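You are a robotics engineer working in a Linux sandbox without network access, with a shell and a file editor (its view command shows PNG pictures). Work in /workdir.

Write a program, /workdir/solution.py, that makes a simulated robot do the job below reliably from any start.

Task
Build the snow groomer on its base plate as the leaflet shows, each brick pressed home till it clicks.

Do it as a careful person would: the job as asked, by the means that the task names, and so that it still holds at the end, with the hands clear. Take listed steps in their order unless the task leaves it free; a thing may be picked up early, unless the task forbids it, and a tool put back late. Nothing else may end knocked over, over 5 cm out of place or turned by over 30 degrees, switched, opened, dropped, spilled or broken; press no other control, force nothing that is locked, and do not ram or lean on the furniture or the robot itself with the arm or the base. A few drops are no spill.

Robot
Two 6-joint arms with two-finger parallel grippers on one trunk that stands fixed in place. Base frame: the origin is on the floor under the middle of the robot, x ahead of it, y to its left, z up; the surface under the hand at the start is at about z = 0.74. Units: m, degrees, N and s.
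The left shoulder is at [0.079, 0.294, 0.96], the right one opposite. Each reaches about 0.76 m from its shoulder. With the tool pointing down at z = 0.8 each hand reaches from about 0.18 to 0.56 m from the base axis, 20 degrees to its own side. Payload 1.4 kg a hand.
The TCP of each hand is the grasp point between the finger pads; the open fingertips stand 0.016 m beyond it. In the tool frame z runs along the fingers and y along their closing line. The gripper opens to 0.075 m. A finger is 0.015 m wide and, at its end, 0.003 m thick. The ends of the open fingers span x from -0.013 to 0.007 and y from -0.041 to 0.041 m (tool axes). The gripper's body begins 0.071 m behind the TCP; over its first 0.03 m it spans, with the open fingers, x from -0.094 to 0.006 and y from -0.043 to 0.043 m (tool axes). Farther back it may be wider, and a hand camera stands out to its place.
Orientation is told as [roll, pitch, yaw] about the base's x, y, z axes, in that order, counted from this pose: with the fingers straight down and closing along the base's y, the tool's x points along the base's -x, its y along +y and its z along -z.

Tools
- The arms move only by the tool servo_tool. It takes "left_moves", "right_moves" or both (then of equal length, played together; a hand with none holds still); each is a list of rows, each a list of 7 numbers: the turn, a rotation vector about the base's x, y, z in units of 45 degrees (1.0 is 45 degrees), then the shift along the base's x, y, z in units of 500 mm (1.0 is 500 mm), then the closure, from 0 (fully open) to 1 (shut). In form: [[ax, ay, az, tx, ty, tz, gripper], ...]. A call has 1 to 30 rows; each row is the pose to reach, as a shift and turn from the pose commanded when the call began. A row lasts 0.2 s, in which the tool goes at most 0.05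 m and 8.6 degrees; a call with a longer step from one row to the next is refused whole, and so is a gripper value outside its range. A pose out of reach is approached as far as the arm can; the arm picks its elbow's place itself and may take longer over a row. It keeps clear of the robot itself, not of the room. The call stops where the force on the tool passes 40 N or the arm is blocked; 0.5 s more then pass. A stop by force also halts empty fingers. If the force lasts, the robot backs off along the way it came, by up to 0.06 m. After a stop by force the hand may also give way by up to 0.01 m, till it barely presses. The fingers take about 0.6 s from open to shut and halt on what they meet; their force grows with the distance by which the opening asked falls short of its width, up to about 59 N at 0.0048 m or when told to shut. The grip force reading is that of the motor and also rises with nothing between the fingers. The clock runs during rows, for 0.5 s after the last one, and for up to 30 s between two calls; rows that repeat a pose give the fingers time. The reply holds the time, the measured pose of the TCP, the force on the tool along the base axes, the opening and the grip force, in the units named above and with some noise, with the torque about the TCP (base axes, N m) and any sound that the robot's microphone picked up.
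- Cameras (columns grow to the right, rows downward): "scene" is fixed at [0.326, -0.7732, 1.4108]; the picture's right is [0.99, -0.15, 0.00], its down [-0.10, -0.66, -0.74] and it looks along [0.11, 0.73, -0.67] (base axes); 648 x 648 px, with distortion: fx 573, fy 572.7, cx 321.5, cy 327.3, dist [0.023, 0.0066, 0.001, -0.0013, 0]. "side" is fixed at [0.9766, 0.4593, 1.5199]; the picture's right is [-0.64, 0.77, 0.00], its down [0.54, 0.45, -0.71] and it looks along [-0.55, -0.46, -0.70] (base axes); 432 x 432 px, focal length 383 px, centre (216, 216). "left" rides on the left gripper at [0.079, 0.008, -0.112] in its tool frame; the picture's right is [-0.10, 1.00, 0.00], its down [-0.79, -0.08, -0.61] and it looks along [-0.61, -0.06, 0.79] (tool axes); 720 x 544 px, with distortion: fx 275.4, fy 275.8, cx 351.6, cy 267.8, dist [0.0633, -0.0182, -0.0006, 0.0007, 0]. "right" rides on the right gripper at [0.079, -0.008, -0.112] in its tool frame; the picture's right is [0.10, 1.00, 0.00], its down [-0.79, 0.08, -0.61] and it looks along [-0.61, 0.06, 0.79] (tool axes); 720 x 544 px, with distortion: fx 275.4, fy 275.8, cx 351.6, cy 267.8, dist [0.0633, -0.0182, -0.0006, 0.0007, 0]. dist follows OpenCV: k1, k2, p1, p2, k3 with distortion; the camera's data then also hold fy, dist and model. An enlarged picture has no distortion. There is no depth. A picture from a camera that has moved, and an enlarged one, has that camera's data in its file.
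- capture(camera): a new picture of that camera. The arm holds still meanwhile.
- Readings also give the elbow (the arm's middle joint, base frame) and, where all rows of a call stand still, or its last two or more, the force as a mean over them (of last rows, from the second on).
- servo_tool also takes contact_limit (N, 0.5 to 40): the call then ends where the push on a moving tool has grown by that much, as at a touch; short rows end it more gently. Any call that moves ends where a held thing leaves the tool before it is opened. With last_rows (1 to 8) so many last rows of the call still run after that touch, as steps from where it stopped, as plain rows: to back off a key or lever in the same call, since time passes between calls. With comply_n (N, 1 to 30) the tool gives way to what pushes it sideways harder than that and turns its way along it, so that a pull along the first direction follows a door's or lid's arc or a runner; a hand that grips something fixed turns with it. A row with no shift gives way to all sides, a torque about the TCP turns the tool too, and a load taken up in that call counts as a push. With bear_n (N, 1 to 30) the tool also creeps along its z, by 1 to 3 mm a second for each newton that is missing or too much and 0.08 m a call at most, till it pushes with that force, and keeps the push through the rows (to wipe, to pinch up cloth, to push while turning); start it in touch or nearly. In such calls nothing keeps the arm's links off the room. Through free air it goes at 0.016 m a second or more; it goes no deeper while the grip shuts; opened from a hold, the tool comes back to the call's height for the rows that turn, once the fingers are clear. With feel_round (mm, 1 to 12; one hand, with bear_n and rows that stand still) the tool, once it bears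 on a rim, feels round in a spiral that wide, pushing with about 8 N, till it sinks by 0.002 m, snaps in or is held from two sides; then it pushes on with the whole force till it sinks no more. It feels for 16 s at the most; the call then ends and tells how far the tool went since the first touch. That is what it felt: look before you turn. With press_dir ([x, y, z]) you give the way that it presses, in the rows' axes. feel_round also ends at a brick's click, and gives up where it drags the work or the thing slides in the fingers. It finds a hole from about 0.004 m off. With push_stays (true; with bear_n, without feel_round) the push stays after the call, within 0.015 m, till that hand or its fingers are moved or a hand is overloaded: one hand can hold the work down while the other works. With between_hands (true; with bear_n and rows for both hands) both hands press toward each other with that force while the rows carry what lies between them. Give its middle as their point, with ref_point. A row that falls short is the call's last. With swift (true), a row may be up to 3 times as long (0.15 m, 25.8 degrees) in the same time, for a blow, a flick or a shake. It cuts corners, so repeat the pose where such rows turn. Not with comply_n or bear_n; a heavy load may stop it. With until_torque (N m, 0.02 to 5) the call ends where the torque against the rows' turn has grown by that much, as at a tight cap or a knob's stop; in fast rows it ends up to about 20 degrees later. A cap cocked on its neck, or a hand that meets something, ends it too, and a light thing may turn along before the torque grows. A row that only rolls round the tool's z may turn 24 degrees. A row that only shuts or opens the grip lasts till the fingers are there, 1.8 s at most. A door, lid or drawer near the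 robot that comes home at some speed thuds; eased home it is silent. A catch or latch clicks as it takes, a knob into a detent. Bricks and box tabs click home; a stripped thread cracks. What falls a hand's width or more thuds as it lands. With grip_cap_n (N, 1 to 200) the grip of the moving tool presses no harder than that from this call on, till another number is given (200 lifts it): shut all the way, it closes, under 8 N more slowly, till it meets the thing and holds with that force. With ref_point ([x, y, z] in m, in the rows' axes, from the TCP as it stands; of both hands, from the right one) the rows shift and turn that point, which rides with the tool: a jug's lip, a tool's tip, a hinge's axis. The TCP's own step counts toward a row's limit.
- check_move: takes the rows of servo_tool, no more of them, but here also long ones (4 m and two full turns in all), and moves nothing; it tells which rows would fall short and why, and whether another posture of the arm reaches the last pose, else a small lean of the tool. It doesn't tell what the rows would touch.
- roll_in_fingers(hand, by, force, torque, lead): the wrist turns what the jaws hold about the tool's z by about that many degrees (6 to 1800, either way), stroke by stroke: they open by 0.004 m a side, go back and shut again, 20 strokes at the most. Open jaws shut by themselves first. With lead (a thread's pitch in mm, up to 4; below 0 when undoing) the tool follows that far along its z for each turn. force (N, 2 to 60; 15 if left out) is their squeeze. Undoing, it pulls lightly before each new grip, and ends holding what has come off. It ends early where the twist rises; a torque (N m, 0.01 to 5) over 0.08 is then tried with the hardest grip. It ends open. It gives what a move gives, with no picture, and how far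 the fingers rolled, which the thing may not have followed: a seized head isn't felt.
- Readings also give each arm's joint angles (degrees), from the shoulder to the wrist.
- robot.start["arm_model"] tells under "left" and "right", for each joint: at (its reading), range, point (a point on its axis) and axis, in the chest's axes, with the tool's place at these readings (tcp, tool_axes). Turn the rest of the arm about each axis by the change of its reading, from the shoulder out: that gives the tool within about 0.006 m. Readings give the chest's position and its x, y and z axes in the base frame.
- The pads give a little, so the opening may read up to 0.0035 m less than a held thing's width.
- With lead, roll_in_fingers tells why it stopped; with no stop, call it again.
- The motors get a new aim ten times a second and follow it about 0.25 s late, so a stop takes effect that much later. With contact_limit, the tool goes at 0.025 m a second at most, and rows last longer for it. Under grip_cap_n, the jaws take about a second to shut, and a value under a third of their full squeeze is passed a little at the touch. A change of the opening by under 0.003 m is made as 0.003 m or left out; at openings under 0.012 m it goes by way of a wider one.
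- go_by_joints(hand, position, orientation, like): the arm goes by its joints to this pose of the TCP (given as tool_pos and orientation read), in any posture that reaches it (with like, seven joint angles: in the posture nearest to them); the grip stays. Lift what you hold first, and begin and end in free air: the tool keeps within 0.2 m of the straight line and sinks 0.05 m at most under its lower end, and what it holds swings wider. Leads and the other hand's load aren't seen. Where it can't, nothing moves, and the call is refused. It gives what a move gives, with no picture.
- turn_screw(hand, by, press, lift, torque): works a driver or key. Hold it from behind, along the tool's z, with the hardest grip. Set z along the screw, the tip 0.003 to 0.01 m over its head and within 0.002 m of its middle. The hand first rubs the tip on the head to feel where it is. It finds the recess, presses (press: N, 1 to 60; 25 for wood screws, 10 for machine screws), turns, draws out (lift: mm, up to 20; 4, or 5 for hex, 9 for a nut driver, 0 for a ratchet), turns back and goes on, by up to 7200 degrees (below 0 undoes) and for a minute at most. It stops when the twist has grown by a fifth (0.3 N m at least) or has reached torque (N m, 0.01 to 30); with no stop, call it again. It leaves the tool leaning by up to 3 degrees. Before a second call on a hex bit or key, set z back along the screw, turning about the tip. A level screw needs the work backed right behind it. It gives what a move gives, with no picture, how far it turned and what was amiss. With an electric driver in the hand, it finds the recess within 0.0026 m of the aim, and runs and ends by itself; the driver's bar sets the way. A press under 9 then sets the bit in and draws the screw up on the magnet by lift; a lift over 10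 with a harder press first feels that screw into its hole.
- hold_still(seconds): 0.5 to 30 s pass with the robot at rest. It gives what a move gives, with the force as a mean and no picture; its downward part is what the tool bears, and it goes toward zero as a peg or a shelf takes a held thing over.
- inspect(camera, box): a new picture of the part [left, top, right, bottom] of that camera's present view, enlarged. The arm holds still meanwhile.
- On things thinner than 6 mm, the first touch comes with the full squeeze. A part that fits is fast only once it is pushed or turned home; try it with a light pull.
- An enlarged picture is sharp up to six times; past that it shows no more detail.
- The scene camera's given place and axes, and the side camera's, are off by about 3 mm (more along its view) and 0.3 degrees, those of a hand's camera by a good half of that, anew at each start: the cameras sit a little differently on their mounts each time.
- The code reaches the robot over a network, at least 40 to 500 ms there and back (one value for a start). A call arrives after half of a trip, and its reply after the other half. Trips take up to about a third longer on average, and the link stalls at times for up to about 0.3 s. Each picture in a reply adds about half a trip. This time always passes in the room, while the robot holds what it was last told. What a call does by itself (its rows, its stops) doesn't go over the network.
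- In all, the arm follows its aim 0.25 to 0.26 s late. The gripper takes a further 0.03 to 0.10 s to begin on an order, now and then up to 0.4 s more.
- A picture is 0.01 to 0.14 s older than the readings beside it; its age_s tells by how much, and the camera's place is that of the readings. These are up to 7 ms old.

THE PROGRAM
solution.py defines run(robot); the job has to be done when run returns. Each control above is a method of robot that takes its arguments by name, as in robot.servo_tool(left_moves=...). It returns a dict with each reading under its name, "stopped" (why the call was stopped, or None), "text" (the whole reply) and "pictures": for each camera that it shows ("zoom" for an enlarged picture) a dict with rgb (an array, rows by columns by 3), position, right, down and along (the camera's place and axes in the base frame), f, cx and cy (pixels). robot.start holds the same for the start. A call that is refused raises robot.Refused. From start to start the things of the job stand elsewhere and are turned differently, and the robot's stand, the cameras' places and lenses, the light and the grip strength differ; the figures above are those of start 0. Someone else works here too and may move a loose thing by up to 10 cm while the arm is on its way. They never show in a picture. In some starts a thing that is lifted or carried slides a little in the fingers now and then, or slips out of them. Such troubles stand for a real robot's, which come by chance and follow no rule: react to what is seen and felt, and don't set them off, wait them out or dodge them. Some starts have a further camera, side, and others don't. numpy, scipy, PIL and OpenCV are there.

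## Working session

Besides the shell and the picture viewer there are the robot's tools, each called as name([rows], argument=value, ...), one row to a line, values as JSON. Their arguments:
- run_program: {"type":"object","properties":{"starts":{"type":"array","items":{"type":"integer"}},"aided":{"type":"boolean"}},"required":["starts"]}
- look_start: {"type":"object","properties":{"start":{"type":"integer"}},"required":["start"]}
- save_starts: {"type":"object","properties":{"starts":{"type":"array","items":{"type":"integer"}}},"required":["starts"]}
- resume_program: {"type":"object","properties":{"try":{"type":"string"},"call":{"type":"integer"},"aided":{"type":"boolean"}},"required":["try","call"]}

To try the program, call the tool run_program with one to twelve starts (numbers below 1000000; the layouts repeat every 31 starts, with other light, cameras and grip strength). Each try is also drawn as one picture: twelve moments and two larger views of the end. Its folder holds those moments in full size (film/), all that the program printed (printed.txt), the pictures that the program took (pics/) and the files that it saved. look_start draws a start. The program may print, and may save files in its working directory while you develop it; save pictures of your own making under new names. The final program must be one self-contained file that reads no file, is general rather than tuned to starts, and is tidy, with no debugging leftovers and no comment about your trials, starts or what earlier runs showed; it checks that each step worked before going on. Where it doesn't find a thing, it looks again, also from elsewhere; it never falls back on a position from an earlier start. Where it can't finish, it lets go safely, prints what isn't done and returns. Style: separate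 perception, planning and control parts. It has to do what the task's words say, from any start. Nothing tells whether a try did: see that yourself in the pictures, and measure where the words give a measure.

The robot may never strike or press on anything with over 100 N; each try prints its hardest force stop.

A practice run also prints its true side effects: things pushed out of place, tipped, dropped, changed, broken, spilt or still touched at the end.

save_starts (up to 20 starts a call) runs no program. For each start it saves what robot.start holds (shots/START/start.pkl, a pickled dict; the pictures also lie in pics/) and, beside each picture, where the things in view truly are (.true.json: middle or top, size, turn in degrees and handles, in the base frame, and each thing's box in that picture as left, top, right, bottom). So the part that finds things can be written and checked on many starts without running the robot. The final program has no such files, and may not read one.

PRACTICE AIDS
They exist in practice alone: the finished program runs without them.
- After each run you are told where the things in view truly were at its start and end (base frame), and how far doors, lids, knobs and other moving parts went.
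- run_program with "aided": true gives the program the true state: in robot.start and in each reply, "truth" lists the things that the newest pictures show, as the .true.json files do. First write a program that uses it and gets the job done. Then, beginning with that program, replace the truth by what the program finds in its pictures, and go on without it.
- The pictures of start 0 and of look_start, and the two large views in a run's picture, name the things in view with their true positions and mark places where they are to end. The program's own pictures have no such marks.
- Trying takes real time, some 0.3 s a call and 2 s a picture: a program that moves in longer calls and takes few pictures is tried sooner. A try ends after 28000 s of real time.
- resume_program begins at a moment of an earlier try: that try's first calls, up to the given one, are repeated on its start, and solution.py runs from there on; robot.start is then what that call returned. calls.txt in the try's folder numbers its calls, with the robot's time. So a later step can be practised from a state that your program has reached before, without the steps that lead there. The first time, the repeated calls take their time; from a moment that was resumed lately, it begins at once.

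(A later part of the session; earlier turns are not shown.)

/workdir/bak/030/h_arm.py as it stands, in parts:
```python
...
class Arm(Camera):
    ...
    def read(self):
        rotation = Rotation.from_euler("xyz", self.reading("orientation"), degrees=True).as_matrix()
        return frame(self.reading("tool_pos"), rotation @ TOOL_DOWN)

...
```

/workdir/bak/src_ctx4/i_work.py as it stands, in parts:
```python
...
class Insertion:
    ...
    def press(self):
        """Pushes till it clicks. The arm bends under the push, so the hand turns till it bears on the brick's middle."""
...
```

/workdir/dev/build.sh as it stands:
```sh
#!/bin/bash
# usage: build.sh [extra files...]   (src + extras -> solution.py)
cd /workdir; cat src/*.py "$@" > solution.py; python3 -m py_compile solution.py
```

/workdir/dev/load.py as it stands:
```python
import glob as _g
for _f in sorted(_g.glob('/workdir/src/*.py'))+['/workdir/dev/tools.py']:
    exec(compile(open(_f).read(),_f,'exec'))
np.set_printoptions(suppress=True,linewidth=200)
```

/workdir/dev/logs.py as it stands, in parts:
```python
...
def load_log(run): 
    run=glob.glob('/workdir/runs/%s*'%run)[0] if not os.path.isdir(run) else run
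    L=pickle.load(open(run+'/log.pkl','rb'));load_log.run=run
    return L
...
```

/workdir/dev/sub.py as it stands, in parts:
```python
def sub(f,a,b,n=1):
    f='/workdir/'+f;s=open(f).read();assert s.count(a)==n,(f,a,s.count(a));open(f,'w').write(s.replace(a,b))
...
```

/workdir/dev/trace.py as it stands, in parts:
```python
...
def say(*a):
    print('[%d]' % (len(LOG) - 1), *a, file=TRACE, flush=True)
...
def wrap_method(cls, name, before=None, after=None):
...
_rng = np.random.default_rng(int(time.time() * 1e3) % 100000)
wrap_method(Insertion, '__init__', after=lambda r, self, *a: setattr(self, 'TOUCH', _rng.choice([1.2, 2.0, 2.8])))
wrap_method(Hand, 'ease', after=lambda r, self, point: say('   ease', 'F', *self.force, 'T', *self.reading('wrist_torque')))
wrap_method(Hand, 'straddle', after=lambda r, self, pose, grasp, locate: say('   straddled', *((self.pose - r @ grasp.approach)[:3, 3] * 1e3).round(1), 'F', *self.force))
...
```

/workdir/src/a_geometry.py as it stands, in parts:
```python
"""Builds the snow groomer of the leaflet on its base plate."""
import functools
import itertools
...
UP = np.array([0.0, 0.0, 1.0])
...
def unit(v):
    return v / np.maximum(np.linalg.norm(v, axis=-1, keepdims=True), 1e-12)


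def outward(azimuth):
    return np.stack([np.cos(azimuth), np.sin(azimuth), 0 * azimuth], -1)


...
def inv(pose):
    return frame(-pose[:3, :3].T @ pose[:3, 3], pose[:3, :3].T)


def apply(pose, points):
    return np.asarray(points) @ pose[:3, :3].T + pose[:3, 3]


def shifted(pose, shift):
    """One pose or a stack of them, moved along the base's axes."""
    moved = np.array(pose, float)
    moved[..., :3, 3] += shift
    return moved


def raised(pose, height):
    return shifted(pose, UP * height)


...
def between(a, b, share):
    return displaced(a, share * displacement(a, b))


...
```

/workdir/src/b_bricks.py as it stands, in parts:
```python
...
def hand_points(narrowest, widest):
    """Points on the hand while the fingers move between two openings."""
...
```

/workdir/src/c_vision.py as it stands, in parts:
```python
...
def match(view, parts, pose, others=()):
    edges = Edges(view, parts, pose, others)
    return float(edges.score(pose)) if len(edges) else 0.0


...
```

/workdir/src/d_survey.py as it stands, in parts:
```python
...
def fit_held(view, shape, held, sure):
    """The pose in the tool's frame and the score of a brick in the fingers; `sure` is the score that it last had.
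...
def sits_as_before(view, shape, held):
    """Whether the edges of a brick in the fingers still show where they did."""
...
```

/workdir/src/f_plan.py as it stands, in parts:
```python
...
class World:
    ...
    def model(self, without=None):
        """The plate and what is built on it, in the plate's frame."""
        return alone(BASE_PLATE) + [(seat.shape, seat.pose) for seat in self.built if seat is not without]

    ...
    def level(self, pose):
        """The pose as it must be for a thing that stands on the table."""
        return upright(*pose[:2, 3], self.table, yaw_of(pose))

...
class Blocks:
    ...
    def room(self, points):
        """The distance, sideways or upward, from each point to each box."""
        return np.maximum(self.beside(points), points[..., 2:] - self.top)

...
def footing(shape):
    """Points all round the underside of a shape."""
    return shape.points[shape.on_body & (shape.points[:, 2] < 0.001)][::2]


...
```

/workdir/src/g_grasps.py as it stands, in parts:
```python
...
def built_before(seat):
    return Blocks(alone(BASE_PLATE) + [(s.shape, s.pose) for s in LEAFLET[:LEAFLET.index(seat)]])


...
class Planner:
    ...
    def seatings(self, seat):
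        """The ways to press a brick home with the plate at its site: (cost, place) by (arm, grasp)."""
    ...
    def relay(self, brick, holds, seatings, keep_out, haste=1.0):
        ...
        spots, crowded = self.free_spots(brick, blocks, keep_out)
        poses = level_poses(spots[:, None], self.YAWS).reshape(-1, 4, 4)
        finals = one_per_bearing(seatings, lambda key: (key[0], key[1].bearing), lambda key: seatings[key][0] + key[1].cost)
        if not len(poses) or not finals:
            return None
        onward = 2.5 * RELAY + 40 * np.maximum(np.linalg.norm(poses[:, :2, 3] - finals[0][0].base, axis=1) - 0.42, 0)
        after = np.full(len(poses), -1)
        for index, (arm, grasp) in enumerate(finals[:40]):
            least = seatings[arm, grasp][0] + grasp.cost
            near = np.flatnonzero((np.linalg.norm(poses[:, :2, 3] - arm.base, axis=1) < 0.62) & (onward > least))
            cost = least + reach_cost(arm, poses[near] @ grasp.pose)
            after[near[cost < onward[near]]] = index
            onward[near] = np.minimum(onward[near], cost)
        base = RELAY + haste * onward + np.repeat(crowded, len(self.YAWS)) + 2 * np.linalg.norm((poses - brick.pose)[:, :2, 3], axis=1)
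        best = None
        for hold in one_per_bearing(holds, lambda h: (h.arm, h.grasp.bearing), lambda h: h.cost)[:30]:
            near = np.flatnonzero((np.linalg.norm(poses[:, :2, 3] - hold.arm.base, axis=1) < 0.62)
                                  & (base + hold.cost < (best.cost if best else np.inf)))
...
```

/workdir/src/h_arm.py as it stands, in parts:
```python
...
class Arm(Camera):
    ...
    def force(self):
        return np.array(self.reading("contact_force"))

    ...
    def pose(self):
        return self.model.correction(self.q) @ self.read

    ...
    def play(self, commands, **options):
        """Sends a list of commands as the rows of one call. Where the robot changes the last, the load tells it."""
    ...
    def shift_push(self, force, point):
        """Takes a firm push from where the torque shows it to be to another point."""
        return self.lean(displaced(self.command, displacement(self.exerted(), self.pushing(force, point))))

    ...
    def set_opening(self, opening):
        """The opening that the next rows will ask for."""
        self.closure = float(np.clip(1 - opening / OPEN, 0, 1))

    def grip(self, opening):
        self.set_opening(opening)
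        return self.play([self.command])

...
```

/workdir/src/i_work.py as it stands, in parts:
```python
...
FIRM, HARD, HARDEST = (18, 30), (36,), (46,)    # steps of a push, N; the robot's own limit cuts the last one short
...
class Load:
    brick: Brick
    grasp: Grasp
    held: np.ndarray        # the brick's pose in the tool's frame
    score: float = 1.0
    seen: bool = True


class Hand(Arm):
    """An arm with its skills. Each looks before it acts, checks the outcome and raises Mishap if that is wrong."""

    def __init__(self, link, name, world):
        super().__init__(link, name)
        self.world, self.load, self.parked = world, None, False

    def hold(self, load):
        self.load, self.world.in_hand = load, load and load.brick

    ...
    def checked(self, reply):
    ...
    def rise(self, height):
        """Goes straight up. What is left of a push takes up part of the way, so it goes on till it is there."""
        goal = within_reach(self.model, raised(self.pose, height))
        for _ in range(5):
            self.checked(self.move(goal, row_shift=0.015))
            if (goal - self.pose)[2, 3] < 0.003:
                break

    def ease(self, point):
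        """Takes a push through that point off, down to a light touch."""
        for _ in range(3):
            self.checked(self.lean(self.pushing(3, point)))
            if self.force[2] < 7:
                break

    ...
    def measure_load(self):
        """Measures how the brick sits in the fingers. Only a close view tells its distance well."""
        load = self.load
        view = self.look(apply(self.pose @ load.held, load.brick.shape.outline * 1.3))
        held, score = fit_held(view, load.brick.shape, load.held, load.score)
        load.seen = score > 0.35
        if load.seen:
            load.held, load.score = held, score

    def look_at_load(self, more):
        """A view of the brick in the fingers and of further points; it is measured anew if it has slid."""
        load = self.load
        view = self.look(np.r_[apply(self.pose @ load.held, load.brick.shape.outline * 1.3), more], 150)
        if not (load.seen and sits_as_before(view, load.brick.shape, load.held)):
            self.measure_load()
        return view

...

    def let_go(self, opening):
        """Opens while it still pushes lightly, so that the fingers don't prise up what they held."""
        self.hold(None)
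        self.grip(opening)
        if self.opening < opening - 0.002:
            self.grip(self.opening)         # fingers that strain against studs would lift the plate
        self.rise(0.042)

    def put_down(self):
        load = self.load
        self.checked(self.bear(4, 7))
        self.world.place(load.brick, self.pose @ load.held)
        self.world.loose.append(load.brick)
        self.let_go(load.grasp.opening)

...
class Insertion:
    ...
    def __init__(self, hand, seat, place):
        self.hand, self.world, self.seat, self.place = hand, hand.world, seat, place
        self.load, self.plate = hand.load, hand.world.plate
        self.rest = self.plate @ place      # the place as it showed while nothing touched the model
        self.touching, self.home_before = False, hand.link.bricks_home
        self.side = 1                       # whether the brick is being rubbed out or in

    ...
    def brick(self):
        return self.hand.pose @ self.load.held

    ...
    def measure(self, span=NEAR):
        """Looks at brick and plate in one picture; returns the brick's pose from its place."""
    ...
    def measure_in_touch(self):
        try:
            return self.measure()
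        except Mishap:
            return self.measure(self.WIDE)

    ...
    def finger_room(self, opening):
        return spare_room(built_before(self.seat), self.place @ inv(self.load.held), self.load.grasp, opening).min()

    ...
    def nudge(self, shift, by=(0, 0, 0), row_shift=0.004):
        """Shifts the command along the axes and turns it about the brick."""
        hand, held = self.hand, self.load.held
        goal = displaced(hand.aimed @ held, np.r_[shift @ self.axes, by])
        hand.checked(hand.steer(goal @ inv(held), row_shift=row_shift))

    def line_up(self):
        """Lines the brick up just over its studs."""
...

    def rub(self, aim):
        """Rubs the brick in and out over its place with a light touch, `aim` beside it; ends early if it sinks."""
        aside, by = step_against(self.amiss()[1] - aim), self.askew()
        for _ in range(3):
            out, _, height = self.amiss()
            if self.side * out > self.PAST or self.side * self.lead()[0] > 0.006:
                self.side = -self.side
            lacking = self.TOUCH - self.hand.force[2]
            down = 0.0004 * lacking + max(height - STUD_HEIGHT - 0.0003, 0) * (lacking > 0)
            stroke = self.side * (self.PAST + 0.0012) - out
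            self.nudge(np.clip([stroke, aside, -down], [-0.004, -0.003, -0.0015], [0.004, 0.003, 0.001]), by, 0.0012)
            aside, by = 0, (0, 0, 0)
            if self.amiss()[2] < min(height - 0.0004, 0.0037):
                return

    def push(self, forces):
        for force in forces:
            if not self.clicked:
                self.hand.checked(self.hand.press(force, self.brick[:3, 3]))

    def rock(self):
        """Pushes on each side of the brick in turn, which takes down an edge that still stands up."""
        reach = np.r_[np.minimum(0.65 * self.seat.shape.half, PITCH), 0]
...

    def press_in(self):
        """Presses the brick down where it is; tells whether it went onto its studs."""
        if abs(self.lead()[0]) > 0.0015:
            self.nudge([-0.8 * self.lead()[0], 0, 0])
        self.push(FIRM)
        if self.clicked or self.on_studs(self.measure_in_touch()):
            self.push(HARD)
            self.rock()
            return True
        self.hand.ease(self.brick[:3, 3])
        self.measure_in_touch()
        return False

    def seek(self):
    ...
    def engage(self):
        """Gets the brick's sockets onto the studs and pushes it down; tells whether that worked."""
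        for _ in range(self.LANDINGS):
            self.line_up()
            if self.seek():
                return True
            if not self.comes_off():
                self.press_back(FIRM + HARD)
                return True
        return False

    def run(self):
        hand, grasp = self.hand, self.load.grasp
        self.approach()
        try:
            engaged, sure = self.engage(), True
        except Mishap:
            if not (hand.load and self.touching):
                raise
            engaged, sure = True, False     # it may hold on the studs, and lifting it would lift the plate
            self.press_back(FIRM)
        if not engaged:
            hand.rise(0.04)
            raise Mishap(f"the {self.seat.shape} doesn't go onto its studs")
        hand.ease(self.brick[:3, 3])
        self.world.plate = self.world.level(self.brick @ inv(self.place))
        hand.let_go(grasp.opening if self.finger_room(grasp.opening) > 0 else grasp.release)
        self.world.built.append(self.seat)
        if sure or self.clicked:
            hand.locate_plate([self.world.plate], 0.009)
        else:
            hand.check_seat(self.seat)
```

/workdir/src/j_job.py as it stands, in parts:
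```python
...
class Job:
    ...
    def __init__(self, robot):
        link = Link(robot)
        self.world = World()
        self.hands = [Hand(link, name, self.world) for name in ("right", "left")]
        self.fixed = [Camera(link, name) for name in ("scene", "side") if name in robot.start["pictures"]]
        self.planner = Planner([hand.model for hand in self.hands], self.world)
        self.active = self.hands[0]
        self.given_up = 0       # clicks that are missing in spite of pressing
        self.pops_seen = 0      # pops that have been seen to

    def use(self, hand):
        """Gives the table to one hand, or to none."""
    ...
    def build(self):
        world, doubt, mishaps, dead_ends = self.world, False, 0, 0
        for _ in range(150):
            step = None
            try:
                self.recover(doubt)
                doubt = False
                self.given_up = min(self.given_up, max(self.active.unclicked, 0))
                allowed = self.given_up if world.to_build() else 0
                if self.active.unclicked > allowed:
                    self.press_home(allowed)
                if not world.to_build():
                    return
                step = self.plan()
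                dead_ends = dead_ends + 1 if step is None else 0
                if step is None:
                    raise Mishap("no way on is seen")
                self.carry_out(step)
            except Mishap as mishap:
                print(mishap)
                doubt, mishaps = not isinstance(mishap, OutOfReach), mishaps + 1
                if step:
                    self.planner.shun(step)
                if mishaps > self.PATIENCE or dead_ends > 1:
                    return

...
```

```bash
cd /workdir; python - <<'E'
exec(open('/workdir/dev/sub.py').read())
f='src/i_work.py'
sub(f,'''    held: np.ndarray        # the brick's pose in the tool's frame
    score: float = 1.0
    seen: bool = True
''','''    seeming: np.ndarray     # the brick's pose in the tool's frame as pictures show it
    score: float = 1.0
    seen: bool = True
    amends: np.ndarray = 0.0    # the shift from there to where a touch has shown it to be

    @property
    def held(self):
        return shifted(self.seeming, self.amends)
''')
sub(f,'''        held, score = fit_held(view, load.brick.shape, load.held, load.score)
        load.seen = score > 0.35
        if load.seen:
            load.held, load.score = held, score''','''        seeming, score = fit_held(view, load.brick.shape, load.seeming, load.score)
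        load.seen = score > 0.35
        if load.seen:
            load.seeming, load.score = seeming, score''')
sub(f,'sits_as_before(view, load.brick.shape, load.held)','sits_as_before(view, load.brick.shape, load.seeming)')
sub(f,'''    def let_go(self, opening):
        """Opens while it still pushes lightly, so that the fingers don't prise up what they held."""
        self.hold(None)
        self.grip(opening)
        if self.opening''','''    def let_go(self, opening, meanwhile=()):
        """Opens, while the command goes through those given, and rises."""
        self.hold(None)
        self.set_opening(opening)
        self.play(meanwhile or [self.command])
        if self.opening''')
sub(f,'''    def put_down(self):''','''    def let_go_pushing(self, opening, point):
        """Opens as a firm push fades. With no push on a brick, the least strain in the arm would prise it off."""
        for _ in range(2):
            if self.force[2] > 19:
                self.checked(self.press(12, point))
        free = raised(self.read, 0.00012 * max(self.force[2], 0))
        self.let_go(opening, [between(self.command, free, share) for share in self.FADING])

    def put_down(self):''')
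sub(f,'''    def __init__(self, link, name, world):
        super().__init__(link, name)
        self.world, self.load''','''    FADING = (0, 0.5, 1, 1)

    def __init__(self, link, name, world):
        super().__init__(link, name)
        self.world, self.load''')
sub(f,'''        self.touching, self.home_before = False, hand.link.bricks_home
''','''        self.touching, self.home_before, self.clicks_before = False, hand.link.bricks_home, hand.link.clicks
''')
sub(f,'''            if not self.clicked:
                self.hand.checked(self.hand.shift_push(''','''            if self.hand.link.clicks == self.clicks_before:
                self.hand.checked(self.hand.shift_push(''')
sub(f,'''            self.push(HARD)
            self.rock()
            return True
''','''            self.push(HARD)
            self.rock()
            if self.hand.link.clicks > self.clicks_before or self.measure_in_touch()[2, 3] < 0.0036:
                return True
''')
sub(f,'''    def rub(self, aim):''','''    def gauge(self):
        """Sight tells the distance of the smallest brick poorly, so it is stood on its stud, a little to one side."""
        hand, load, place = self.hand, self.load, self.place
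        blocks, tool = built_before(self.seat), place @ inv(load.held)
        foot = apply(raised(place, STUD_HEIGHT), footing(self.seat.shape))
        points = np.r_[foot, apply(raised(tool, STUD_HEIGHT), hand_points(load.grasp.width, load.grasp.width))]
        asides = [0.003 * way for way in outward(np.arange(12) * np.pi / 6) if abs(way @ tool[:3, 1]) > 0.6]
        self.place = shifted(place, max(asides, key=lambda aside: blocks.room(points + aside + 0.003 * UP).min()))
        self.line_up()
        self.touching, free = True, max(hand.force[2], 0)
        for _ in range(8):
            self.nudge([0, 0, -0.0015], row_shift=0.0015)
            if hand.force[2] > free + 4:
                break
        high = self.measure()[2, 3] - STUD_HEIGHT
        sight = unit((load.held - hand.model.true_mount)[:3, 3])
        if abs(high) < 0.004:
            load.amends = load.amends - sight * high / (hand.pose[:3, :3] @ sight)[2]
        self.place, self.touching = place, False
        hand.rise(0.005)

    def rub(self, aim):''')
sub(f,'''        for _ in range(self.LANDINGS):
            self.line_up()
''','''        for _ in range(self.LANDINGS):
            if len(self.seat.shape.studs) == 1:
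                self.gauge()
            self.line_up()
''')
sub(f,'''        hand.ease(self.brick[:3, 3])
        self.world.plate = self.world.level(self.brick @ inv(self.place))
        hand.let_go(grasp.opening if self.finger_room(grasp.opening) > 0 else grasp.release)
''','''        self.world.plate = self.world.level(self.brick @ inv(self.place))
        hand.let_go_pushing(grasp.opening if self.finger_room(grasp.opening) > 0 else grasp.release, self.brick[:3, 3])
''')
f='src/g_grasps.py'
sub(f,'''            least = seatings[arm, grasp][0] + grasp.cost
''','''            least = seatings[arm, grasp][0] + grasp.cost + self.shunned.get((arm, brick.shape, grasp.bearing), 0)
''')
f='src/j_job.py'
sub(f,'''        world, doubt, mishaps, dead_ends = self.world, False, 0, 0
        for _ in range(150):
            step = None
''','''        world, doubt, mishaps, dead_ends = self.world, False, 0, 0
        while self.steps[len(world.built)] < self.PATIENCE + 8:
            self.steps[len(world.built)] += 1
            step = None
''')
sub(f,'''        self.pops_seen = 0      # pops that have been seen to
''','''        self.pops_seen = 0      # pops that have been seen to
        self.steps = collections.Counter()      # by the number of bricks that were built when they were taken
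''')
sub('src/a_geometry.py','import functools','import collections\nimport functools')
t='dev/trace.py'
sub(t,"""wrap_method(Insertion, '__init__', after=lambda r, self, *a: setattr(self, 'TOUCH', _rng.choice([1.2, 2.0, 2.8])))
""","""_fading = Hand.let_go_pushing
def _variant(self, opening, point):
    v = _rng.choice(['now', 'late', 'early'])
    self.FADING = {'now': (0.5, 1, 1), 'late': (0.25, 0.5, 0.75, 1, 1), 'early': (0, 0.5, 1, 1)}[v]
    say('   RELEASE', v, 'F', *self.force)
    _fading(self, opening, point)
Hand.let_go_pushing = _variant
wrap_method(Insertion, 'gauge', before=lambda self: say('   GAUGE'), after=lambda r, self: say('   gauged', *(self.load.amends * 1e3 * np.ones(3)).round(1)))
""")
E
dev/build.sh dev/trace.py; python -c "import ast;ast.parse(open('/workdir/solution.py').read())"; grep -n "\.held *=" src/*.py
```

```text
(no output)
```

run_program(starts=[149,150,151,152,153,154,155,156])

```text
start 149: the program ran to its end; ended at 1116 s after 553 calls; force stops 1, the hardest at 40 N; side effects: none; picture: runs/033_start149/film.png
truly, at the start (base frame, m): light blue base plate middle [0.536, -0.107, 0.745], turned 162.0 degrees; yellow two-by-four sloped brick middle [0.558, -0.26, 0.752], turned -43.0 degrees; grey two-by-four brick middle [0.347, 0.359, 0.752], turned 82.0 degrees; black two-by-two sloped brick middle [0.644, -0.408, 0.752], turned 7.0 degrees; black two-by-two sloped brick middle [0.561, -0.336, 0.752], turned 180.0 degrees; black two-by-four brick middle [0.481, -0.487, 0.752], turned 136.0 degrees; black two-by-four brick middle [0.367, 0.204, 0.752], turned 149.0 degrees; red two-by-six brick middle [0.545, 0.102, 0.752], turned -159.0 degrees; yellow one-by-two brick middle [0.457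, 0.214, 0.752], turned -122.0 degrees; yellow one-by-two brick middle [0.39, -0.099, 0.752], turned 76.0 degrees; red two-by-six brick middle [0.352, -0.232, 0.752], turned -141.0 degrees; white two-by-four brick middle [0.393, 0.084, 0.752], turned -145.0 degrees; red two-by-four sloped brick middle [0.51, -0.565, 0.752], turned -92.0 degrees; red two-by-four building plate middle [0.407, -0.37, 0.745], turned 142.0 degrees; orange round brick middle [0.37, 0.279, 0.752], turned -108.0 degrees; grey round brick middle [0.636, 0.151, 0.752], turned 91.0 degrees
truly, at the end (base frame, m): light blue base plate middle [0.429, -0.087, 0.745], turned 137.0 degrees; yellow two-by-four sloped brick middle [0.487, -0.141, 0.758], turned -43.0 degrees; grey two-by-four brick middle [0.37, -0.032, 0.758], turned 47.0 degrees; black two-by-two sloped brick middle [0.474, -0.085, 0.758], turned -43.0 degrees; black two-by-two sloped brick middle [0.43, -0.132, 0.758], turned -42.0 degrees; black two-by-four brick middle [0.395, -0.099, 0.758], turned 137.0 degrees; black two-by-four brick middle [0.439, -0.052, 0.758], turned 137.0 degrees; red two-by-six brick middle [0.545, 0.102, 0.752], turned -159.0 degrees; yellow one-by-two brick middle [0.424, -0.127, 0.777], turned 47.0 degrees; yellow one-by-two brick middle [0.396, -0.186, 0.756], turned 49.0 degrees; red two-by-six brick middle [0.352, -0.232, 0.752], turned -141.0 degrees; white two-by-four brick middle [0.393, 0.084, 0.752], turned -145.0 degrees; red two-by-four sloped brick middle [0.51, -0.565, 0.752], turned -92.0 degrees; red two-by-four building plate middle [0.407, -0.37, 0.745], turned 142.0 degrees; orange round brick middle [0.37, 0.279, 0.752], turned -108.0 degrees; grey round brick middle [0.636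, 0.151, 0.752], turned 91.0 degrees
the yellow 1x2 brick slipped out of the right hand
no way on is seen
no way on is seen
not done: the yellow 1x2 brick of step 5
not done: the red 2x6 brick of step 5
not done: the red 2x6 brick of step 6
not done: the white 2x4 brick of step 7
not done: the red 2x4 plate of step 8
not done: the red 2x4 slope of step 8
not done: the grey round brick of step 9
not done: the orange round brick of step 9

start 150: the program ran to its end; ended at 1167 s after 675 calls; force stops 0; side effects: none; picture: runs/033_start150/film.png
truly, at the start (base frame, m): light blue base plate middle [0.444, -0.087, 0.745], turned -5.0 degrees; yellow two-by-four sloped brick middle [0.485, -0.546, 0.752], turned 26.0 degrees; grey two-by-four brick middle [0.54, 0.107, 0.752], turned 24.0 degrees; black two-by-two sloped brick middle [0.527, -0.26, 0.752], turned 154.0 degrees; black two-by-two sloped brick middle [0.415, -0.491, 0.752], turned -1.0 degrees; black two-by-four brick middle [0.603, -0.223, 0.752], turned -6.0 degrees; black two-by-four brick middle [0.67, -0.085, 0.752], turned 12.0 degrees; red two-by-six brick middle [0.675, 0.273, 0.752], turned 52.0 degrees; yellow one-by-two brick middle [0.399, 0.226, 0.752], turned 62.0 degrees; yellow one-by-two brick middle [0.487, 0.018, 0.752], turned 148.0 degrees; red two-by-six brick middle [0.491, -0.424, 0.752], turned 53.0 degrees; white two-by-four brick middle [0.422, 0.095, 0.752], turned -103.0 degrees; red two-by-four sloped brick middle [0.397, -0.219, 0.752], turned 124.0 degrees; red two-by-four building plate middle [0.585, -0.45, 0.745], turned 168.0 degrees; orange round brick middle [0.596, 0.014, 0.752], turned -31.0 degrees; grey round brick middle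 [0.356, 0.048, 0.752], turned -148.0 degrees
truly, at the end (base frame, m): light blue base plate middle [0.424, -0.09, 0.745], turned -6.0 degrees; yellow two-by-four sloped brick middle [0.345, -0.082, 0.758], turned 174.0 degrees; grey two-by-four brick middle [0.504, -0.099, 0.758], turned 84.0 degrees; black two-by-two sloped brick middle [0.396, -0.055, 0.758], turned 174.0 degrees; black two-by-two sloped brick middle [0.389, -0.118, 0.758], turned 174.0 degrees; black two-by-four brick middle [0.444, -0.06, 0.758], turned -6.0 degrees; black two-by-four brick middle [0.437, -0.124, 0.758], turned -6.0 degrees; red two-by-six brick middle [0.456, -0.093, 0.777], turned 84.0 degrees; yellow one-by-two brick middle [0.397, -0.119, 0.777], turned 84.0 degrees; yellow one-by-two brick middle [0.404, -0.056, 0.777], turned 83.0 degrees; red two-by-six brick middle [0.425, -0.09, 0.777], turned 84.0 degrees; white two-by-four brick middle [0.425, -0.09, 0.797], turned -96.0 degrees; red two-by-four sloped brick middle [0.456, -0.093, 0.797], turned -6.0 degrees; red two-by-four building plate middle [0.425, -0.09, 0.809], turned -96.0 degrees; orange round brick middle [0.425, -0.09, 0.822], turned 174.0 degrees; grey round brick middle [0.451, -0.069, 0.816], turned -158.0 degrees

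start 151: the program ran to its end; ended at 1315 s after 785 calls; force stops 1, the hardest at 40 N; side effects: none; picture: runs/033_start151/film.png
truly, at the start (base frame, m): light blue base plate middle [0.623, -0.004, 0.745], turned 94.0 degrees; yellow two-by-four sloped brick middle [0.59, -0.513, 0.752], turned 39.0 degrees; grey two-by-four brick middle [0.406, 0.404, 0.752], turned -116.0 degrees; black two-by-two sloped brick middle [0.36, -0.232, 0.752], turned -82.0 degrees; black two-by-two sloped brick middle [0.462, -0.047, 0.752], turned 73.0 degrees; black two-by-four brick middle [0.738, -0.427, 0.752], turned 139.0 degrees; black two-by-four brick middle [0.454, 0.077, 0.752], turned -180.0 degrees; red two-by-six brick middle [0.633, 0.167, 0.752], turned 154.0 degrees; yellow one-by-two brick middle [0.383, 0.171, 0.752], turned 29.0 degrees; yellow one-by-two brick middle [0.418, 0.026, 0.752], turned 134.0 degrees; red two-by-six brick middle [0.463, -0.203, 0.752], turned -20.0 degrees; white two-by-four brick middle [0.577, 0.268, 0.752], turned -3.0 degrees; red two-by-four sloped brick middle [0.504, -0.118, 0.752], turned -36.0 degrees; red two-by-four building plate middle [0.486, -0.32, 0.745], turned -74.0 degrees; orange round brick middle [0.433, 0.223, 0.752], turned 1.0 degrees; grey round brick middle [0.522, 0.336, 0.752], turned -18.0 degrees
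truly, at the end (base frame, m): light blue base plate middle [0.475, -0.148, 0.745], turned 90.0 degrees; yellow two-by-four sloped brick middle [0.474, -0.068, 0.758], turned 90.0 degrees; grey two-by-four brick middle [0.475, -0.228, 0.758], turned -180.0 degrees; black two-by-two sloped brick middle [0.507, -0.116, 0.758], turned 90.0 degrees; black two-by-two sloped brick middle [0.443, -0.116, 0.758], turned 90.0 degrees; black two-by-four brick middle [0.443, -0.164, 0.758], turned 90.0 degrees; black two-by-four brick middle [0.507, -0.164, 0.758], turned -90.0 degrees; red two-by-six brick middle [0.475, -0.18, 0.777], turned 0.0 degrees; yellow one-by-two brick middle [0.442, -0.124, 0.777], turned 180.0 degrees; yellow one-by-two brick middle [0.506, -0.124, 0.777], turned -180.0 degrees; red two-by-six brick middle [0.475, -0.148, 0.777], turned 0.0 degrees; white two-by-four brick middle [0.475, -0.148, 0.796], turned 0.0 degrees; red two-by-four sloped brick middle [0.475, -0.18, 0.796], turned -90.0 degrees; red two-by-four building plate middle [0.475, -0.148, 0.809], turned 0.0 degrees; orange round brick middle [0.474, -0.148, 0.822], turned -180.0 degrees; grey round brick middle [0.499, -0.172, 0.816], turned 67.0 degrees
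the red 2x4 slope isn't where it was

start 152: the program ran to its end; ended at 1210 s after 715 calls; force stops 1, the hardest at 40 N; side effects: none; picture: runs/033_start152/film.png
truly, at the start (base frame, m): light blue base plate middle [0.6, -0.056, 0.745], turned -92.0 degrees; yellow two-by-four sloped brick middle [0.423, -0.279, 0.752], turned 8.0 degrees; grey two-by-four brick middle [0.595, 0.092, 0.752], turned 29.0 degrees; black two-by-two sloped brick middle [0.4, -0.141, 0.752], turned -3.0 degrees; black two-by-two sloped brick middle [0.466, -0.396, 0.752], turned -144.0 degrees; black two-by-four brick middle [0.569, -0.222, 0.752], turned 119.0 degrees; black two-by-four brick middle [0.631, 0.389, 0.752], turned 44.0 degrees; red two-by-six brick middle [0.69, 0.179, 0.752], turned -22.0 degrees; yellow one-by-two brick middle [0.566, 0.195, 0.752], turned -90.0 degrees; yellow one-by-two brick middle [0.493, 0.008, 0.752], turned -24.0 degrees; red two-by-six brick middle [0.421, 0.12, 0.752], turned -67.0 degrees; white two-by-four brick middle [0.471, 0.498, 0.752], turned -48.0 degrees; red two-by-four sloped brick middle [0.494, -0.175, 0.752], turned 172.0 degrees; red two-by-four building plate middle [0.663, -0.277, 0.745], turned -135.0 degrees; orange round brick middle [0.437, 0.382, 0.752], turned 123.0 degrees; grey round brick middle [0.534, 0.257, 0.752], turned 75.0 degrees
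truly, at the end (base frame, m): light blue base plate middle [0.439, -0.081, 0.745], turned -76.0 degrees; yellow two-by-four sloped brick middle [0.42, -0.003, 0.758], turned 104.0 degrees; grey two-by-four brick middle [0.458, -0.158, 0.758], turned -166.0 degrees; black two-by-two sloped brick middle [0.463, -0.042, 0.758], turned 104.0 degrees; black two-by-two sloped brick middle [0.401, -0.057, 0.758], turned 104.0 degrees; black two-by-four brick middle [0.474, -0.089, 0.758], turned -76.0 degrees; black two-by-four brick middle [0.412, -0.104, 0.758], turned -76.0 degrees; red two-by-six brick middle [0.447, -0.112, 0.777], turned 14.0 degrees; yellow one-by-two brick middle [0.402, -0.065, 0.777], turned -166.0 degrees; yellow one-by-two brick middle [0.464, -0.05, 0.777], turned 13.0 degrees; red two-by-six brick middle [0.439, -0.081, 0.777], turned 14.0 degrees; white two-by-four brick middle [0.439, -0.081, 0.797], turned -166.0 degrees; red two-by-four sloped brick middle [0.447, -0.112, 0.797], turned -76.0 degrees; red two-by-four building plate middle [0.439, -0.081, 0.809], turned 14.0 degrees; orange round brick middle [0.439, -0.081, 0.822], turned 104.0 degrees; grey round brick middle [0.468, -0.098, 0.816], turned -145.0 degrees

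start 153: the program ran to its end; ended at 1563 s after 869 calls; force stops 1, the hardest at 40 N; side effects: none; picture: runs/033_start153/film.png
truly, at the start (base frame, m): light blue base plate middle [0.625, -0.04, 0.745], turned -151.0 degrees; yellow two-by-four sloped brick middle [0.702, -0.386, 0.752], turned 24.0 degrees; grey two-by-four brick middle [0.521, 0.111, 0.752], turned -169.0 degrees; black two-by-two sloped brick middle [0.469, -0.468, 0.752], turned -17.0 degrees; black two-by-two sloped brick middle [0.501, -0.314, 0.752], turned -89.0 degrees; black two-by-four brick middle [0.604, -0.533, 0.752], turned 58.0 degrees; black two-by-four brick middle [0.478, 0.232, 0.752], turned -92.0 degrees; red two-by-six brick middle [0.58, 0.424, 0.752], turned 119.0 degrees; yellow one-by-two brick middle [0.753, 0.262, 0.752], turned -12.0 degrees; yellow one-by-two brick middle [0.425, 0.211, 0.752], turned -33.0 degrees; red two-by-six brick middle [0.547, -0.219, 0.752], turned 180.0 degrees; white two-by-four brick middle [0.43, -0.015, 0.752], turned -150.0 degrees; red two-by-four sloped brick middle [0.433, -0.09, 0.752], turned 92.0 degrees; red two-by-four building plate middle [0.727, -0.241, 0.745], turned 114.0 degrees; orange round brick middle [0.674, 0.171, 0.752], turned -82.0 degrees; grey round brick middle [0.461, 0.156, 0.752], turned -63.0 degrees
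truly, at the end (base frame, m): light blue base plate middle [0.473, -0.157, 0.745], turned -92.0 degrees; yellow two-by-four sloped brick middle [0.476, -0.077, 0.758], turned 88.0 degrees; grey two-by-four brick middle [0.47, -0.237, 0.758], turned 178.0 degrees; black two-by-two sloped brick middle [0.442, -0.124, 0.758], turned 88.0 degrees; black two-by-two sloped brick middle [0.506, -0.127, 0.758], turned 88.0 degrees; black two-by-four brick middle [0.504, -0.175, 0.758], turned -92.0 degrees; black two-by-four brick middle [0.44, -0.172, 0.758], turned 88.0 degrees; red two-by-six brick middle [0.472, -0.189, 0.777], turned -2.0 degrees; yellow one-by-two brick middle [0.442, -0.132, 0.777], turned 177.0 degrees; yellow one-by-two brick middle [0.506, -0.135, 0.777], turned 177.0 degrees; red two-by-six brick middle [0.473, -0.157, 0.777], turned -2.0 degrees; white two-by-four brick middle [0.473, -0.157, 0.796], turned 178.0 degrees; red two-by-four sloped brick middle [0.472, -0.189, 0.796], turned -93.0 degrees; red two-by-four building plate middle [0.473, -0.157, 0.809], turned -2.0 degrees; orange round brick middle [0.473, -0.157, 0.822], turned 87.0 degrees; grey round brick middle [0.496, -0.182, 0.816], turned 28.0 degrees

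start 154: the program ran to its end; ended at 1411 s after 783 calls; force stops 3, the hardest at 43 N; side effects: none; picture: runs/033_start154/film.png
truly, at the start (base frame, m): light blue base plate middle [0.573, -0.227, 0.745], turned 32.0 degrees; yellow two-by-four sloped brick middle [0.453, -0.459, 0.752], turned -166.0 degrees; grey two-by-four brick middle [0.533, 0.276, 0.752], turned -160.0 degrees; black two-by-two sloped brick middle [0.408, -0.297, 0.752], turned 11.0 degrees; black two-by-two sloped brick middle [0.424, -0.111, 0.752], turned 15.0 degrees; black two-by-four brick middle [0.382, -0.432, 0.752], turned -110.0 degrees; black two-by-four brick middle [0.491, -0.02, 0.752], turned -137.0 degrees; red two-by-six brick middle [0.576, 0.178, 0.752], turned 121.0 degrees; yellow one-by-two brick middle [0.505, 0.064, 0.752], turned -88.0 degrees; yellow one-by-two brick middle [0.544, 0.386, 0.752], turned -161.0 degrees; red two-by-six brick middle [0.626, -0.451, 0.752], turned -73.0 degrees; white two-by-four brick middle [0.588, 0.011, 0.752], turned 159.0 degrees; red two-by-four sloped brick middle [0.54, -0.509, 0.752], turned 21.0 degrees; red two-by-four building plate middle [0.633, -0.072, 0.745], turned -75.0 degrees; orange round brick middle [0.429, 0.25, 0.752], turned 136.0 degrees; grey round brick middle [0.482, 0.173, 0.752], turned 150.0 degrees
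truly, at the end (base frame, m): light blue base plate middle [0.511, -0.279, 0.745], turned 110.0 degrees; yellow two-by-four sloped brick middle [0.538, -0.354, 0.758], turned -70.0 degrees; grey two-by-four brick middle [0.484, -0.203, 0.758], turned 20.0 degrees; black two-by-two sloped brick middle [0.552, -0.298, 0.758], turned -70.0 degrees; black two-by-two sloped brick middle [0.492, -0.319, 0.758], turned -70.0 degrees; black two-by-four brick middle [0.476, -0.274, 0.758], turned -70.0 degrees; black two-by-four brick middle [0.536, -0.253, 0.758], turned 110.0 degrees; red two-by-six brick middle [0.511, -0.279, 0.777], turned -160.0 degrees; yellow one-by-two brick middle [0.489, -0.312, 0.777], turned 20.0 degrees; yellow one-by-two brick middle [0.549, -0.29, 0.777], turned 20.0 degrees; red two-by-six brick middle [0.5, -0.248, 0.777], turned -160.0 degrees; white two-by-four brick middle [0.511, -0.279, 0.796], turned -160.0 degrees; red two-by-four sloped brick middle [0.5, -0.248, 0.796], turned 110.0 degrees; red two-by-four building plate middle [0.511, -0.279, 0.809], turned -160.0 degrees; orange round brick middle [0.511, -0.279, 0.822], turned -70.0 degrees; grey round brick middle [0.48, -0.264, 0.816], turned 91.0 degrees
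the right hand touched something on its way down

start 155: the program ran to its end; ended at 1194 s after 704 calls; force stops 0; side effects: none; picture: runs/033_start155/film.png
truly, at the start (base frame, m): light blue base plate middle [0.548, -0.016, 0.745], turned -160.0 degrees; yellow two-by-four sloped brick middle [0.418, -0.206, 0.752], turned -99.0 degrees; grey two-by-four brick middle [0.662, 0.224, 0.752], turned -75.0 degrees; black two-by-two sloped brick middle [0.595, -0.186, 0.752], turned 104.0 degrees; black two-by-two sloped brick middle [0.329, -0.179, 0.752], turned -136.0 degrees; black two-by-four brick middle [0.372, -0.013, 0.752], turned 129.0 degrees; black two-by-four brick middle [0.42, 0.34, 0.752], turned -141.0 degrees; red two-by-six brick middle [0.565, 0.374, 0.752], turned 102.0 degrees; yellow one-by-two brick middle [0.467, 0.149, 0.752], turned 80.0 degrees; yellow one-by-two brick middle [0.336, 0.224, 0.752], turned 127.0 degrees; red two-by-six brick middle [0.392, -0.409, 0.752], turned -18.0 degrees; white two-by-four brick middle [0.395, 0.426, 0.752], turned -97.0 degrees; red two-by-four sloped brick middle [0.383, -0.266, 0.752], turned 92.0 degrees; red two-by-four building plate middle [0.3, -0.263, 0.745], turned 109.0 degrees; orange round brick middle [0.399, 0.185, 0.752], turned 67.0 degrees; grey round brick middle [0.479, 0.46, 0.752], turned -79.0 degrees
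truly, at the end (base frame, m): light blue base plate middle [0.406, -0.008, 0.745], turned -135.0 degrees; yellow two-by-four sloped brick middle [0.463, 0.048, 0.758], turned 44.0 degrees; grey two-by-four brick middle [0.349, -0.065, 0.758], turned -46.0 degrees; black two-by-two sloped brick middle [0.407, 0.037, 0.758], turned 45.0 degrees; black two-by-two sloped brick middle [0.451, -0.009, 0.758], turned 45.0 degrees; black two-by-four brick middle [0.372, 0.003, 0.758], turned -135.0 degrees; black two-by-four brick middle [0.417, -0.042, 0.758], turned 45.0 degrees; red two-by-six brick middle [0.383, -0.031, 0.777], turned 135.0 degrees; yellow one-by-two brick middle [0.401, 0.031, 0.777], turned 135.0 degrees; yellow one-by-two brick middle [0.446, -0.015, 0.777], turned -46.0 degrees; red two-by-six brick middle [0.406, -0.008, 0.777], turned 135.0 degrees; white two-by-four brick middle [0.406, -0.008, 0.797], turned -45.0 degrees; red two-by-four sloped brick middle [0.383, -0.031, 0.797], turned -135.0 degrees; red two-by-four building plate middle [0.406, -0.008, 0.809], turned 135.0 degrees; orange round brick middle [0.406, -0.009, 0.822], turned -45.0 degrees; grey round brick middle [0.406, -0.042, 0.816], turned -51.0 degrees
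the base plate isn't where it was

start 156: the program ran to its end; ended at 1394 s after 752 calls; force stops 1, the hardest at 43 N; side effects: none; picture: runs/033_start156/film.png
truly, at the start (base frame, m): light blue base plate middle [0.447, -0.015, 0.745], turned 5.0 degrees; yellow two-by-four sloped brick middle [0.556, -0.213, 0.752], turned -1.0 degrees; grey two-by-four brick middle [0.538, 0.189, 0.752], turned -146.0 degrees; black two-by-two sloped brick middle [0.408, -0.467, 0.752], turned 164.0 degrees; black two-by-two sloped brick middle [0.386, -0.274, 0.752], turned -128.0 degrees; black two-by-four brick middle [0.623, -0.385, 0.752], turned -131.0 degrees; black two-by-four brick middle [0.433, 0.214, 0.752], turned -95.0 degrees; red two-by-six brick middle [0.493, 0.464, 0.752], turned -130.0 degrees; yellow one-by-two brick middle [0.533, -0.123, 0.752], turned -160.0 degrees; yellow one-by-two brick middle [0.729, 0.257, 0.752], turned -78.0 degrees; red two-by-six brick middle [0.409, -0.197, 0.752], turned -153.0 degrees; white two-by-four brick middle [0.615, 0.097, 0.752], turned 60.0 degrees; red two-by-four sloped brick middle [0.655, -0.147, 0.752], turned -23.0 degrees; red two-by-four building plate middle [0.623, -0.509, 0.745], turned 99.0 degrees; orange round brick middle [0.514, 0.095, 0.752], turned 9.0 degrees; grey round brick middle [0.374, 0.092, 0.752], turned 125.0 degrees
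truly, at the end (base frame, m): light blue base plate middle [0.453, 0.057, 0.745], turned 69.0 degrees; yellow two-by-four sloped brick middle [0.424, -0.017, 0.758], turned -111.0 degrees; grey two-by-four brick middle [0.482, 0.132, 0.758], turned 159.0 degrees; black two-by-two sloped brick middle [0.412, 0.039, 0.758], turned -111.0 degrees; black two-by-two sloped brick middle [0.471, 0.016, 0.758], turned -111.0 degrees; black two-by-four brick middle [0.489, 0.061, 0.758], turned -111.0 degrees; black two-by-four brick middle [0.429, 0.084, 0.758], turned -111.0 degrees; red two-by-six brick middle [0.453, 0.057, 0.777], turned 159.0 degrees; yellow one-by-two brick middle [0.415, 0.047, 0.777], turned 159.0 degrees; yellow one-by-two brick middle [0.474, 0.023, 0.777], turned 159.0 degrees; red two-by-six brick middle [0.465, 0.087, 0.777], turned 159.0 degrees; white two-by-four brick middle [0.453, 0.057, 0.797], turned -21.0 degrees; red two-by-four sloped brick middle [0.465, 0.087, 0.797], turned 69.0 degrees; red two-by-four building plate middle [0.453, 0.057, 0.809], turned 159.0 degrees; orange round brick middle [0.453, 0.057, 0.822], turned 69.0 degrees; grey round brick middle [0.439, 0.088, 0.816], turned -52.0 degrees
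the black 2x4 brick isn't where it was
```

```bash
cd /workdir; mkdir -p bak/033 && cp src/*.py bak/033/; cat > dev/release.py <<'E'
import glob,re,sys,collections
S=collections.defaultdict(list)
for f in sorted(sum((glob.glob('/workdir/runs/%s_*/trace.txt'%r) for r in sys.argv[1:]),[])):
    txt=open(f).read()
    for p in re.split(r'(?=\[\d+\] STEP )',txt):
        m=re.match(r'\[(\d+)\] STEP BUILD (.*) (left|right)',p)
        if not m or 'RELEASE' not in p: continue
        before,after=p.split('RELEASE ')[:2]
        v=after.split()[0];F=float(after.split('\n')[0].split()[-1])
        body=after.split('DONE')[0]
        S[v].append(('pop' in body,F,'limit' in body))
        if 'pop' in body or 'limit' in body: print(f.split('/')[-2],m[1],m[2],v,F,' | '.join(l.split('] ')[-1].strip()[:60] for l in body.split('\n')[1:5]))
for v,x in S.items(): print(v,len(x),'pops',sum(a for a,_,_ in x),'stops',sum(c for _,_,c in x))
E
python dev/release.py 033; for r in runs/033_*; do echo $r pops $(grep -c "pop" $r/trace.txt) tamps $(grep -c TAMP $r/trace.txt) $(grep FINISH $r/trace.txt | cut -c1-40) $(grep gauged $r/trace.txt | cut -d' ' -f5-); done
```

```text
033_start149 254 black 2x4 brick now 18.7 ~ {} the force on the tool passed its limit at 40 N (the rea | model 0.72 -1.2 -0.5 -0.3 -0.7 0.2 0.4 | 
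033_start151 223 black 2x2 slope now 16.4 ~ {} the force on the tool passed its limit at 40 N (the rea | model 0.80 -0.6 -2.2 -1.4 -0.1 0.1 -0.2 | 
033_start152 635 grey round brick late 17.4 ~ {} the force on the tool passed its limit at 40 N (the rea | model 0.75 2.3 -0.6 -0.3 -0.1 0.5 0.3 | 
033_start153 547 white 2x4 brick early 35.6 press 12 F 2.2 -0.1 15.9 T 0.01 0.0 0.08 | ~ {} the force on the tool passed its limit at 40 N (the rea | model 0.77 -1.9 -4.0 -1.0 0.2 0.1 -0.0 | 
033_start154 192 black 2x2 slope now 13.9 ~ {} the force on the tool passed its limit at 40 N (the rea | model 0.80 -0.5 -3.8 -1.1 -0.1 -0.1 -0.2 | 
033_start154 756 orange round brick early 18.7 ~ {} the force on the tool passed its limit at 40 N (the rea | model 0.76 2.2 2.3 -0.4 -0.1 -0.0 0.9 | 
033_start155 510 white 2x4 brick now 31.8 ~ {}  heard: pop | press 12 F -4.9 2.4 16.0 T -0.66 -0.67 0.06 | model 0.74 -3.4 -8.6 0.5 -0.2 0.7 -0.2 | 
033_start156 513 white 2x4 brick early 14.8 ~ {}  left hand out of reach, approached as far as the arm c | model 0.76 -0.4 -3.3 -1.5 0.1 -0.2 -0.0 | 
now 31 pops 1 stops 3
late 32 pops 0 stops 1
early 49 pops 1 stops 2
runs/033_start149 pops 0 tamps 0 [553] FINISH built 7 home 7 t=1115 plate
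runs/033_start150 pops 1 tamps 1 [675] FINISH built 15 home 15 t=1166 pla gauged -0.1 0.0 0.2
runs/033_start151 pops 0 tamps 0 [785] FINISH built 15 home 15 t=1314 pla gauged -0.1 0.0 0.2
runs/033_start152 pops 1 tamps 1 [715] FINISH built 15 home 15 t=1210 pla gauged -0.3 0.0 0.6
runs/033_start153 pops 0 tamps 0 [869] FINISH built 15 home 15 t=1563 pla gauged -0.2 0.0 0.4 gauged -0.2 0.0 0.4
runs/033_start154 pops 0 tamps 2 [783] FINISH built 15 home 15 t=1411 pla gauged -0.1 0.0 0.2
runs/033_start155 pops 1 tamps 1 [704] FINISH built 15 home 15 t=1194 pla gauged -0.1 -0.0 0.3
runs/033_start156 pops 2 tamps 1 [752] FINISH built 15 home 15 t=1394 pla gauged -0.2 -0.0 0.3
```

```bash
cd /workdir; cat > /tmp/a.py <<'E'
exec(open('/workdir/dev/load.py').read()); exec(open('/workdir/dev/logs.py').read())
import re
for run in sorted(glob.glob('/workdir/runs/033_*')):
    L=load_log(run)
    for i,(n,k,r) in enumerate(L):
        if n=='servo_tool' and r['stopped'] and 'limit' in r['stopped']:
            h='left' if 'left_moves' in k else 'right'
            if k[h+'_moves'][-1][6]>.99 or 'contact_limit' in k: continue
            print(run[-3:],i,r['stopped'][:230].split('hand)')[-1])
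            for j in range(i-1,i+4):
                if L[j][0]=='servo_tool' and h+'_moves' in L[j][1]:
                    rr=L[j][2];print('   ',j,'row',np.round(np.array(L[j][1][h+'_moves'][-1])[3:]*[500,500,500,1],2),'pos',np.round((np.array(rr[h+'_tool_pos'])-L[i-1][2][h+'_tool_pos'])*1e3,1),rr[h+'_contact_force'],rr[h+'_opening'],round(rr['time_s']-L[j-1][2].get('time_s',0),1))
E
python /tmp/a.py 2>&1 | cut -c1-200 | head -48
```

```text
149 277 : the force on the tool passed its limit at 40 N (the readings are from after the stop); the commanded pose is now the measured one
    276 row [ -9.97   8.37 -18.76   1.  ] pos [0. 0. 0.] [1.2, -1.6, 18.7] 0.0307 548.4
    277 row [ 8.94 -5.89 15.03  0.5 ] pos [ 1.8 -0.6  1.6] [-0.3, -0.1, 0.0] 0.0408 1.2
    278 row [-0.35  0.57 42.    0.5 ] pos [ 1.1  1.2 36.6] [-1.1, 1.1, -1.8] 0.0378 1.5
    279 row [ 0.35 -1.23  7.    0.5 ] pos [ 2.1 -1.  48.9] [-4.3, 2.7, 0.0] 0.0378 1.1
151 252 : the force on the tool passed its limit at 40 N (the readings are from after the stop); the commanded pose is now the measured one
    251 row [-12.38   3.02 -17.75   1.  ] pos [0. 0. 0.] [2.6, 1.5, 16.4] 0.0307 438.9
    252 row [11.92 -4.13 15.29  0.31] pos [-1.6  0.1 -0.9] [2.9, 1.9, 2.2] 0.0454 0.8
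    253 row [0.   0.   0.   0.39] pos [-1.9  0.1 -1.1] [0.4, -0.6, 2.7] 0.0456 0.9
    254 row [ 0.07  0.06 42.05  0.39] pos [-2.1 -0.8 36.2] [0.3, 0.5, -0.9] 0.0456 1.2
    255 row [0.27 0.96 4.75 0.39] pos [-2.8  0.  42.5] [4.8, 2.4, -0.1] 0.0456 0.9
152 685 : the force on the tool passed its limit at 40 N (the readings are from after the stop); the commanded pose is now the measured one
    684 row [ -5.6  -11.45 -17.29   1.  ] pos [0. 0. 0.] [-0.4, 0.7, 17.4] 0.0143 1151.7
    685 row [ 4.96  7.69 11.55  0.53] pos [ 0.5 -0.1 -1.5] [-5.0, -2.1, 2.5] 0.026 0.9
    686 row [0.   0.   0.   0.65] pos [ 0.2 -0.3 -1.5] [-2.3, -1.8, 1.6] 0.0252 0.8
    687 row [ 0.04  0.   42.04  0.65] pos [-1.1 -1.7 37.3] [3.6, 0.8, -0.7] 0.0252 1.3
    688 row [1.34 1.4  3.24 0.65] pos [ 0.5 -0.6 41.6] [4.9, 1.8, -0.2] 0.0252 0.8
153 590 : the force on the tool passed its limit at 40 N (the readings are from after the stop); the commanded pose is now the measured one
    589 row [-5.52  3.76 21.62  1.  ] pos [0. 0. 0.] [2.2, -0.1, 15.9] 0.0306 1.9
    590 row [ 7.75  4.38 12.9   0.31] pos [-0.2 -0.5 -0.8] [3.8, 1.1, 4.0] 0.0482 1.0
    591 row [0.   0.   0.   0.36] pos [-0.7 -0.9 -1.1] [-3.0, -0.7, 1.9] 0.0486 0.9
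    592 row [-0.4  -0.18 41.93  0.36] pos [-2.2 -1.1 36.6] [-1.6, -0.3, -1.6] 0.0486 1.3
    593 row [1.1  0.02 4.23 0.36] pos [-1.  -1.8 41. ] [0.5, 0.3, -2.3] 0.0486 0.9
154 215 : the force on the tool passed its limit at 40 N (the readings are from after the stop); the commanded pose is now the measured one
    214 row [ -4.49  -7.71 -13.95   1.  ] pos [0. 0. 0.] [2.4, -0.4, 13.9] 0.0307 384.5
    215 row [5.47 6.3  8.84 0.31] pos [-0.4 -0.1 -1. ] [-2.6, -0.5, 0.6] 0.0486 1.0
    216 row [0.   0.   0.   0.35] pos [-0.2 -0.6 -0.7] [2.4, -0.1, 2.3] 0.0486 0.9
    217 row [-0.05 -0.02 42.05  0.35] pos [-1.4 -1.  38.8] [2.5, 0.1, -1.7] 0.0486 1.3
154 471 : the force on the tool passed its limit at 43 N (the readings are from after the stop); the commanded pose is now the measured one
    470 row [-10.9    8.48 -10.8    0.82] pos [0. 0. 0.] [0.3, 0.0, 34.4] 0.0138 1.9
    471 row [-13.48   9.69 -11.01   0.82] pos [ 7.  -5.4 10.3] [-0.6, -0.3, 10.0] 0.0134 1.4
    472 row [ 6.43 -5.54  9.49  0.82] pos [ 8.1 -6.4 12.1] [3.7, 1.1, 5.2] 0.0138 1.8
    473 row [-0.06 -0.01 40.04  0.82] pos [ 5.  -4.4 47.5] [0.5, 0.2, -1.0] 0.0138 1.3
    474 row [ 3.05 -2.01  4.65  0.82] pos [ 7.9 -4.7 51.7] [3.1, 0.5, 0.1] 0.0138 0.9
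154 777 : the force on the tool passed its limit at 40 N (the readings are from after the stop); the commanded pose is now the measured one
    776 row [-13.14   9.46 -18.07   1.  ] pos [0. 0. 0.] [1.7, 0.4, 18.7] 0.0301 1394.4
    777 row [ 11.05 -10.43  14.8    0.31] pos [-0.5 -0.3  0.4] [-4.1, -0.8, 3.2] 0.0378 0.9
    778 row [0.  0.  0.  0.5] pos [-0.4 -0.3  0.2] [-3.1, 0.3, 2.1] 0.0371 0.9
    779 row [-0.08 -0.02 42.05  0.5 ] pos [-1.3 -0.1 37.9] [0.2, 0.2, -1.8] 0.0371 1.3
    780 row [ 0.82 -0.22  4.35  0.5 ] pos [-0.3  0.9 42.5] [2.9, -1.1, -1.0] 0.0371 0.9
```

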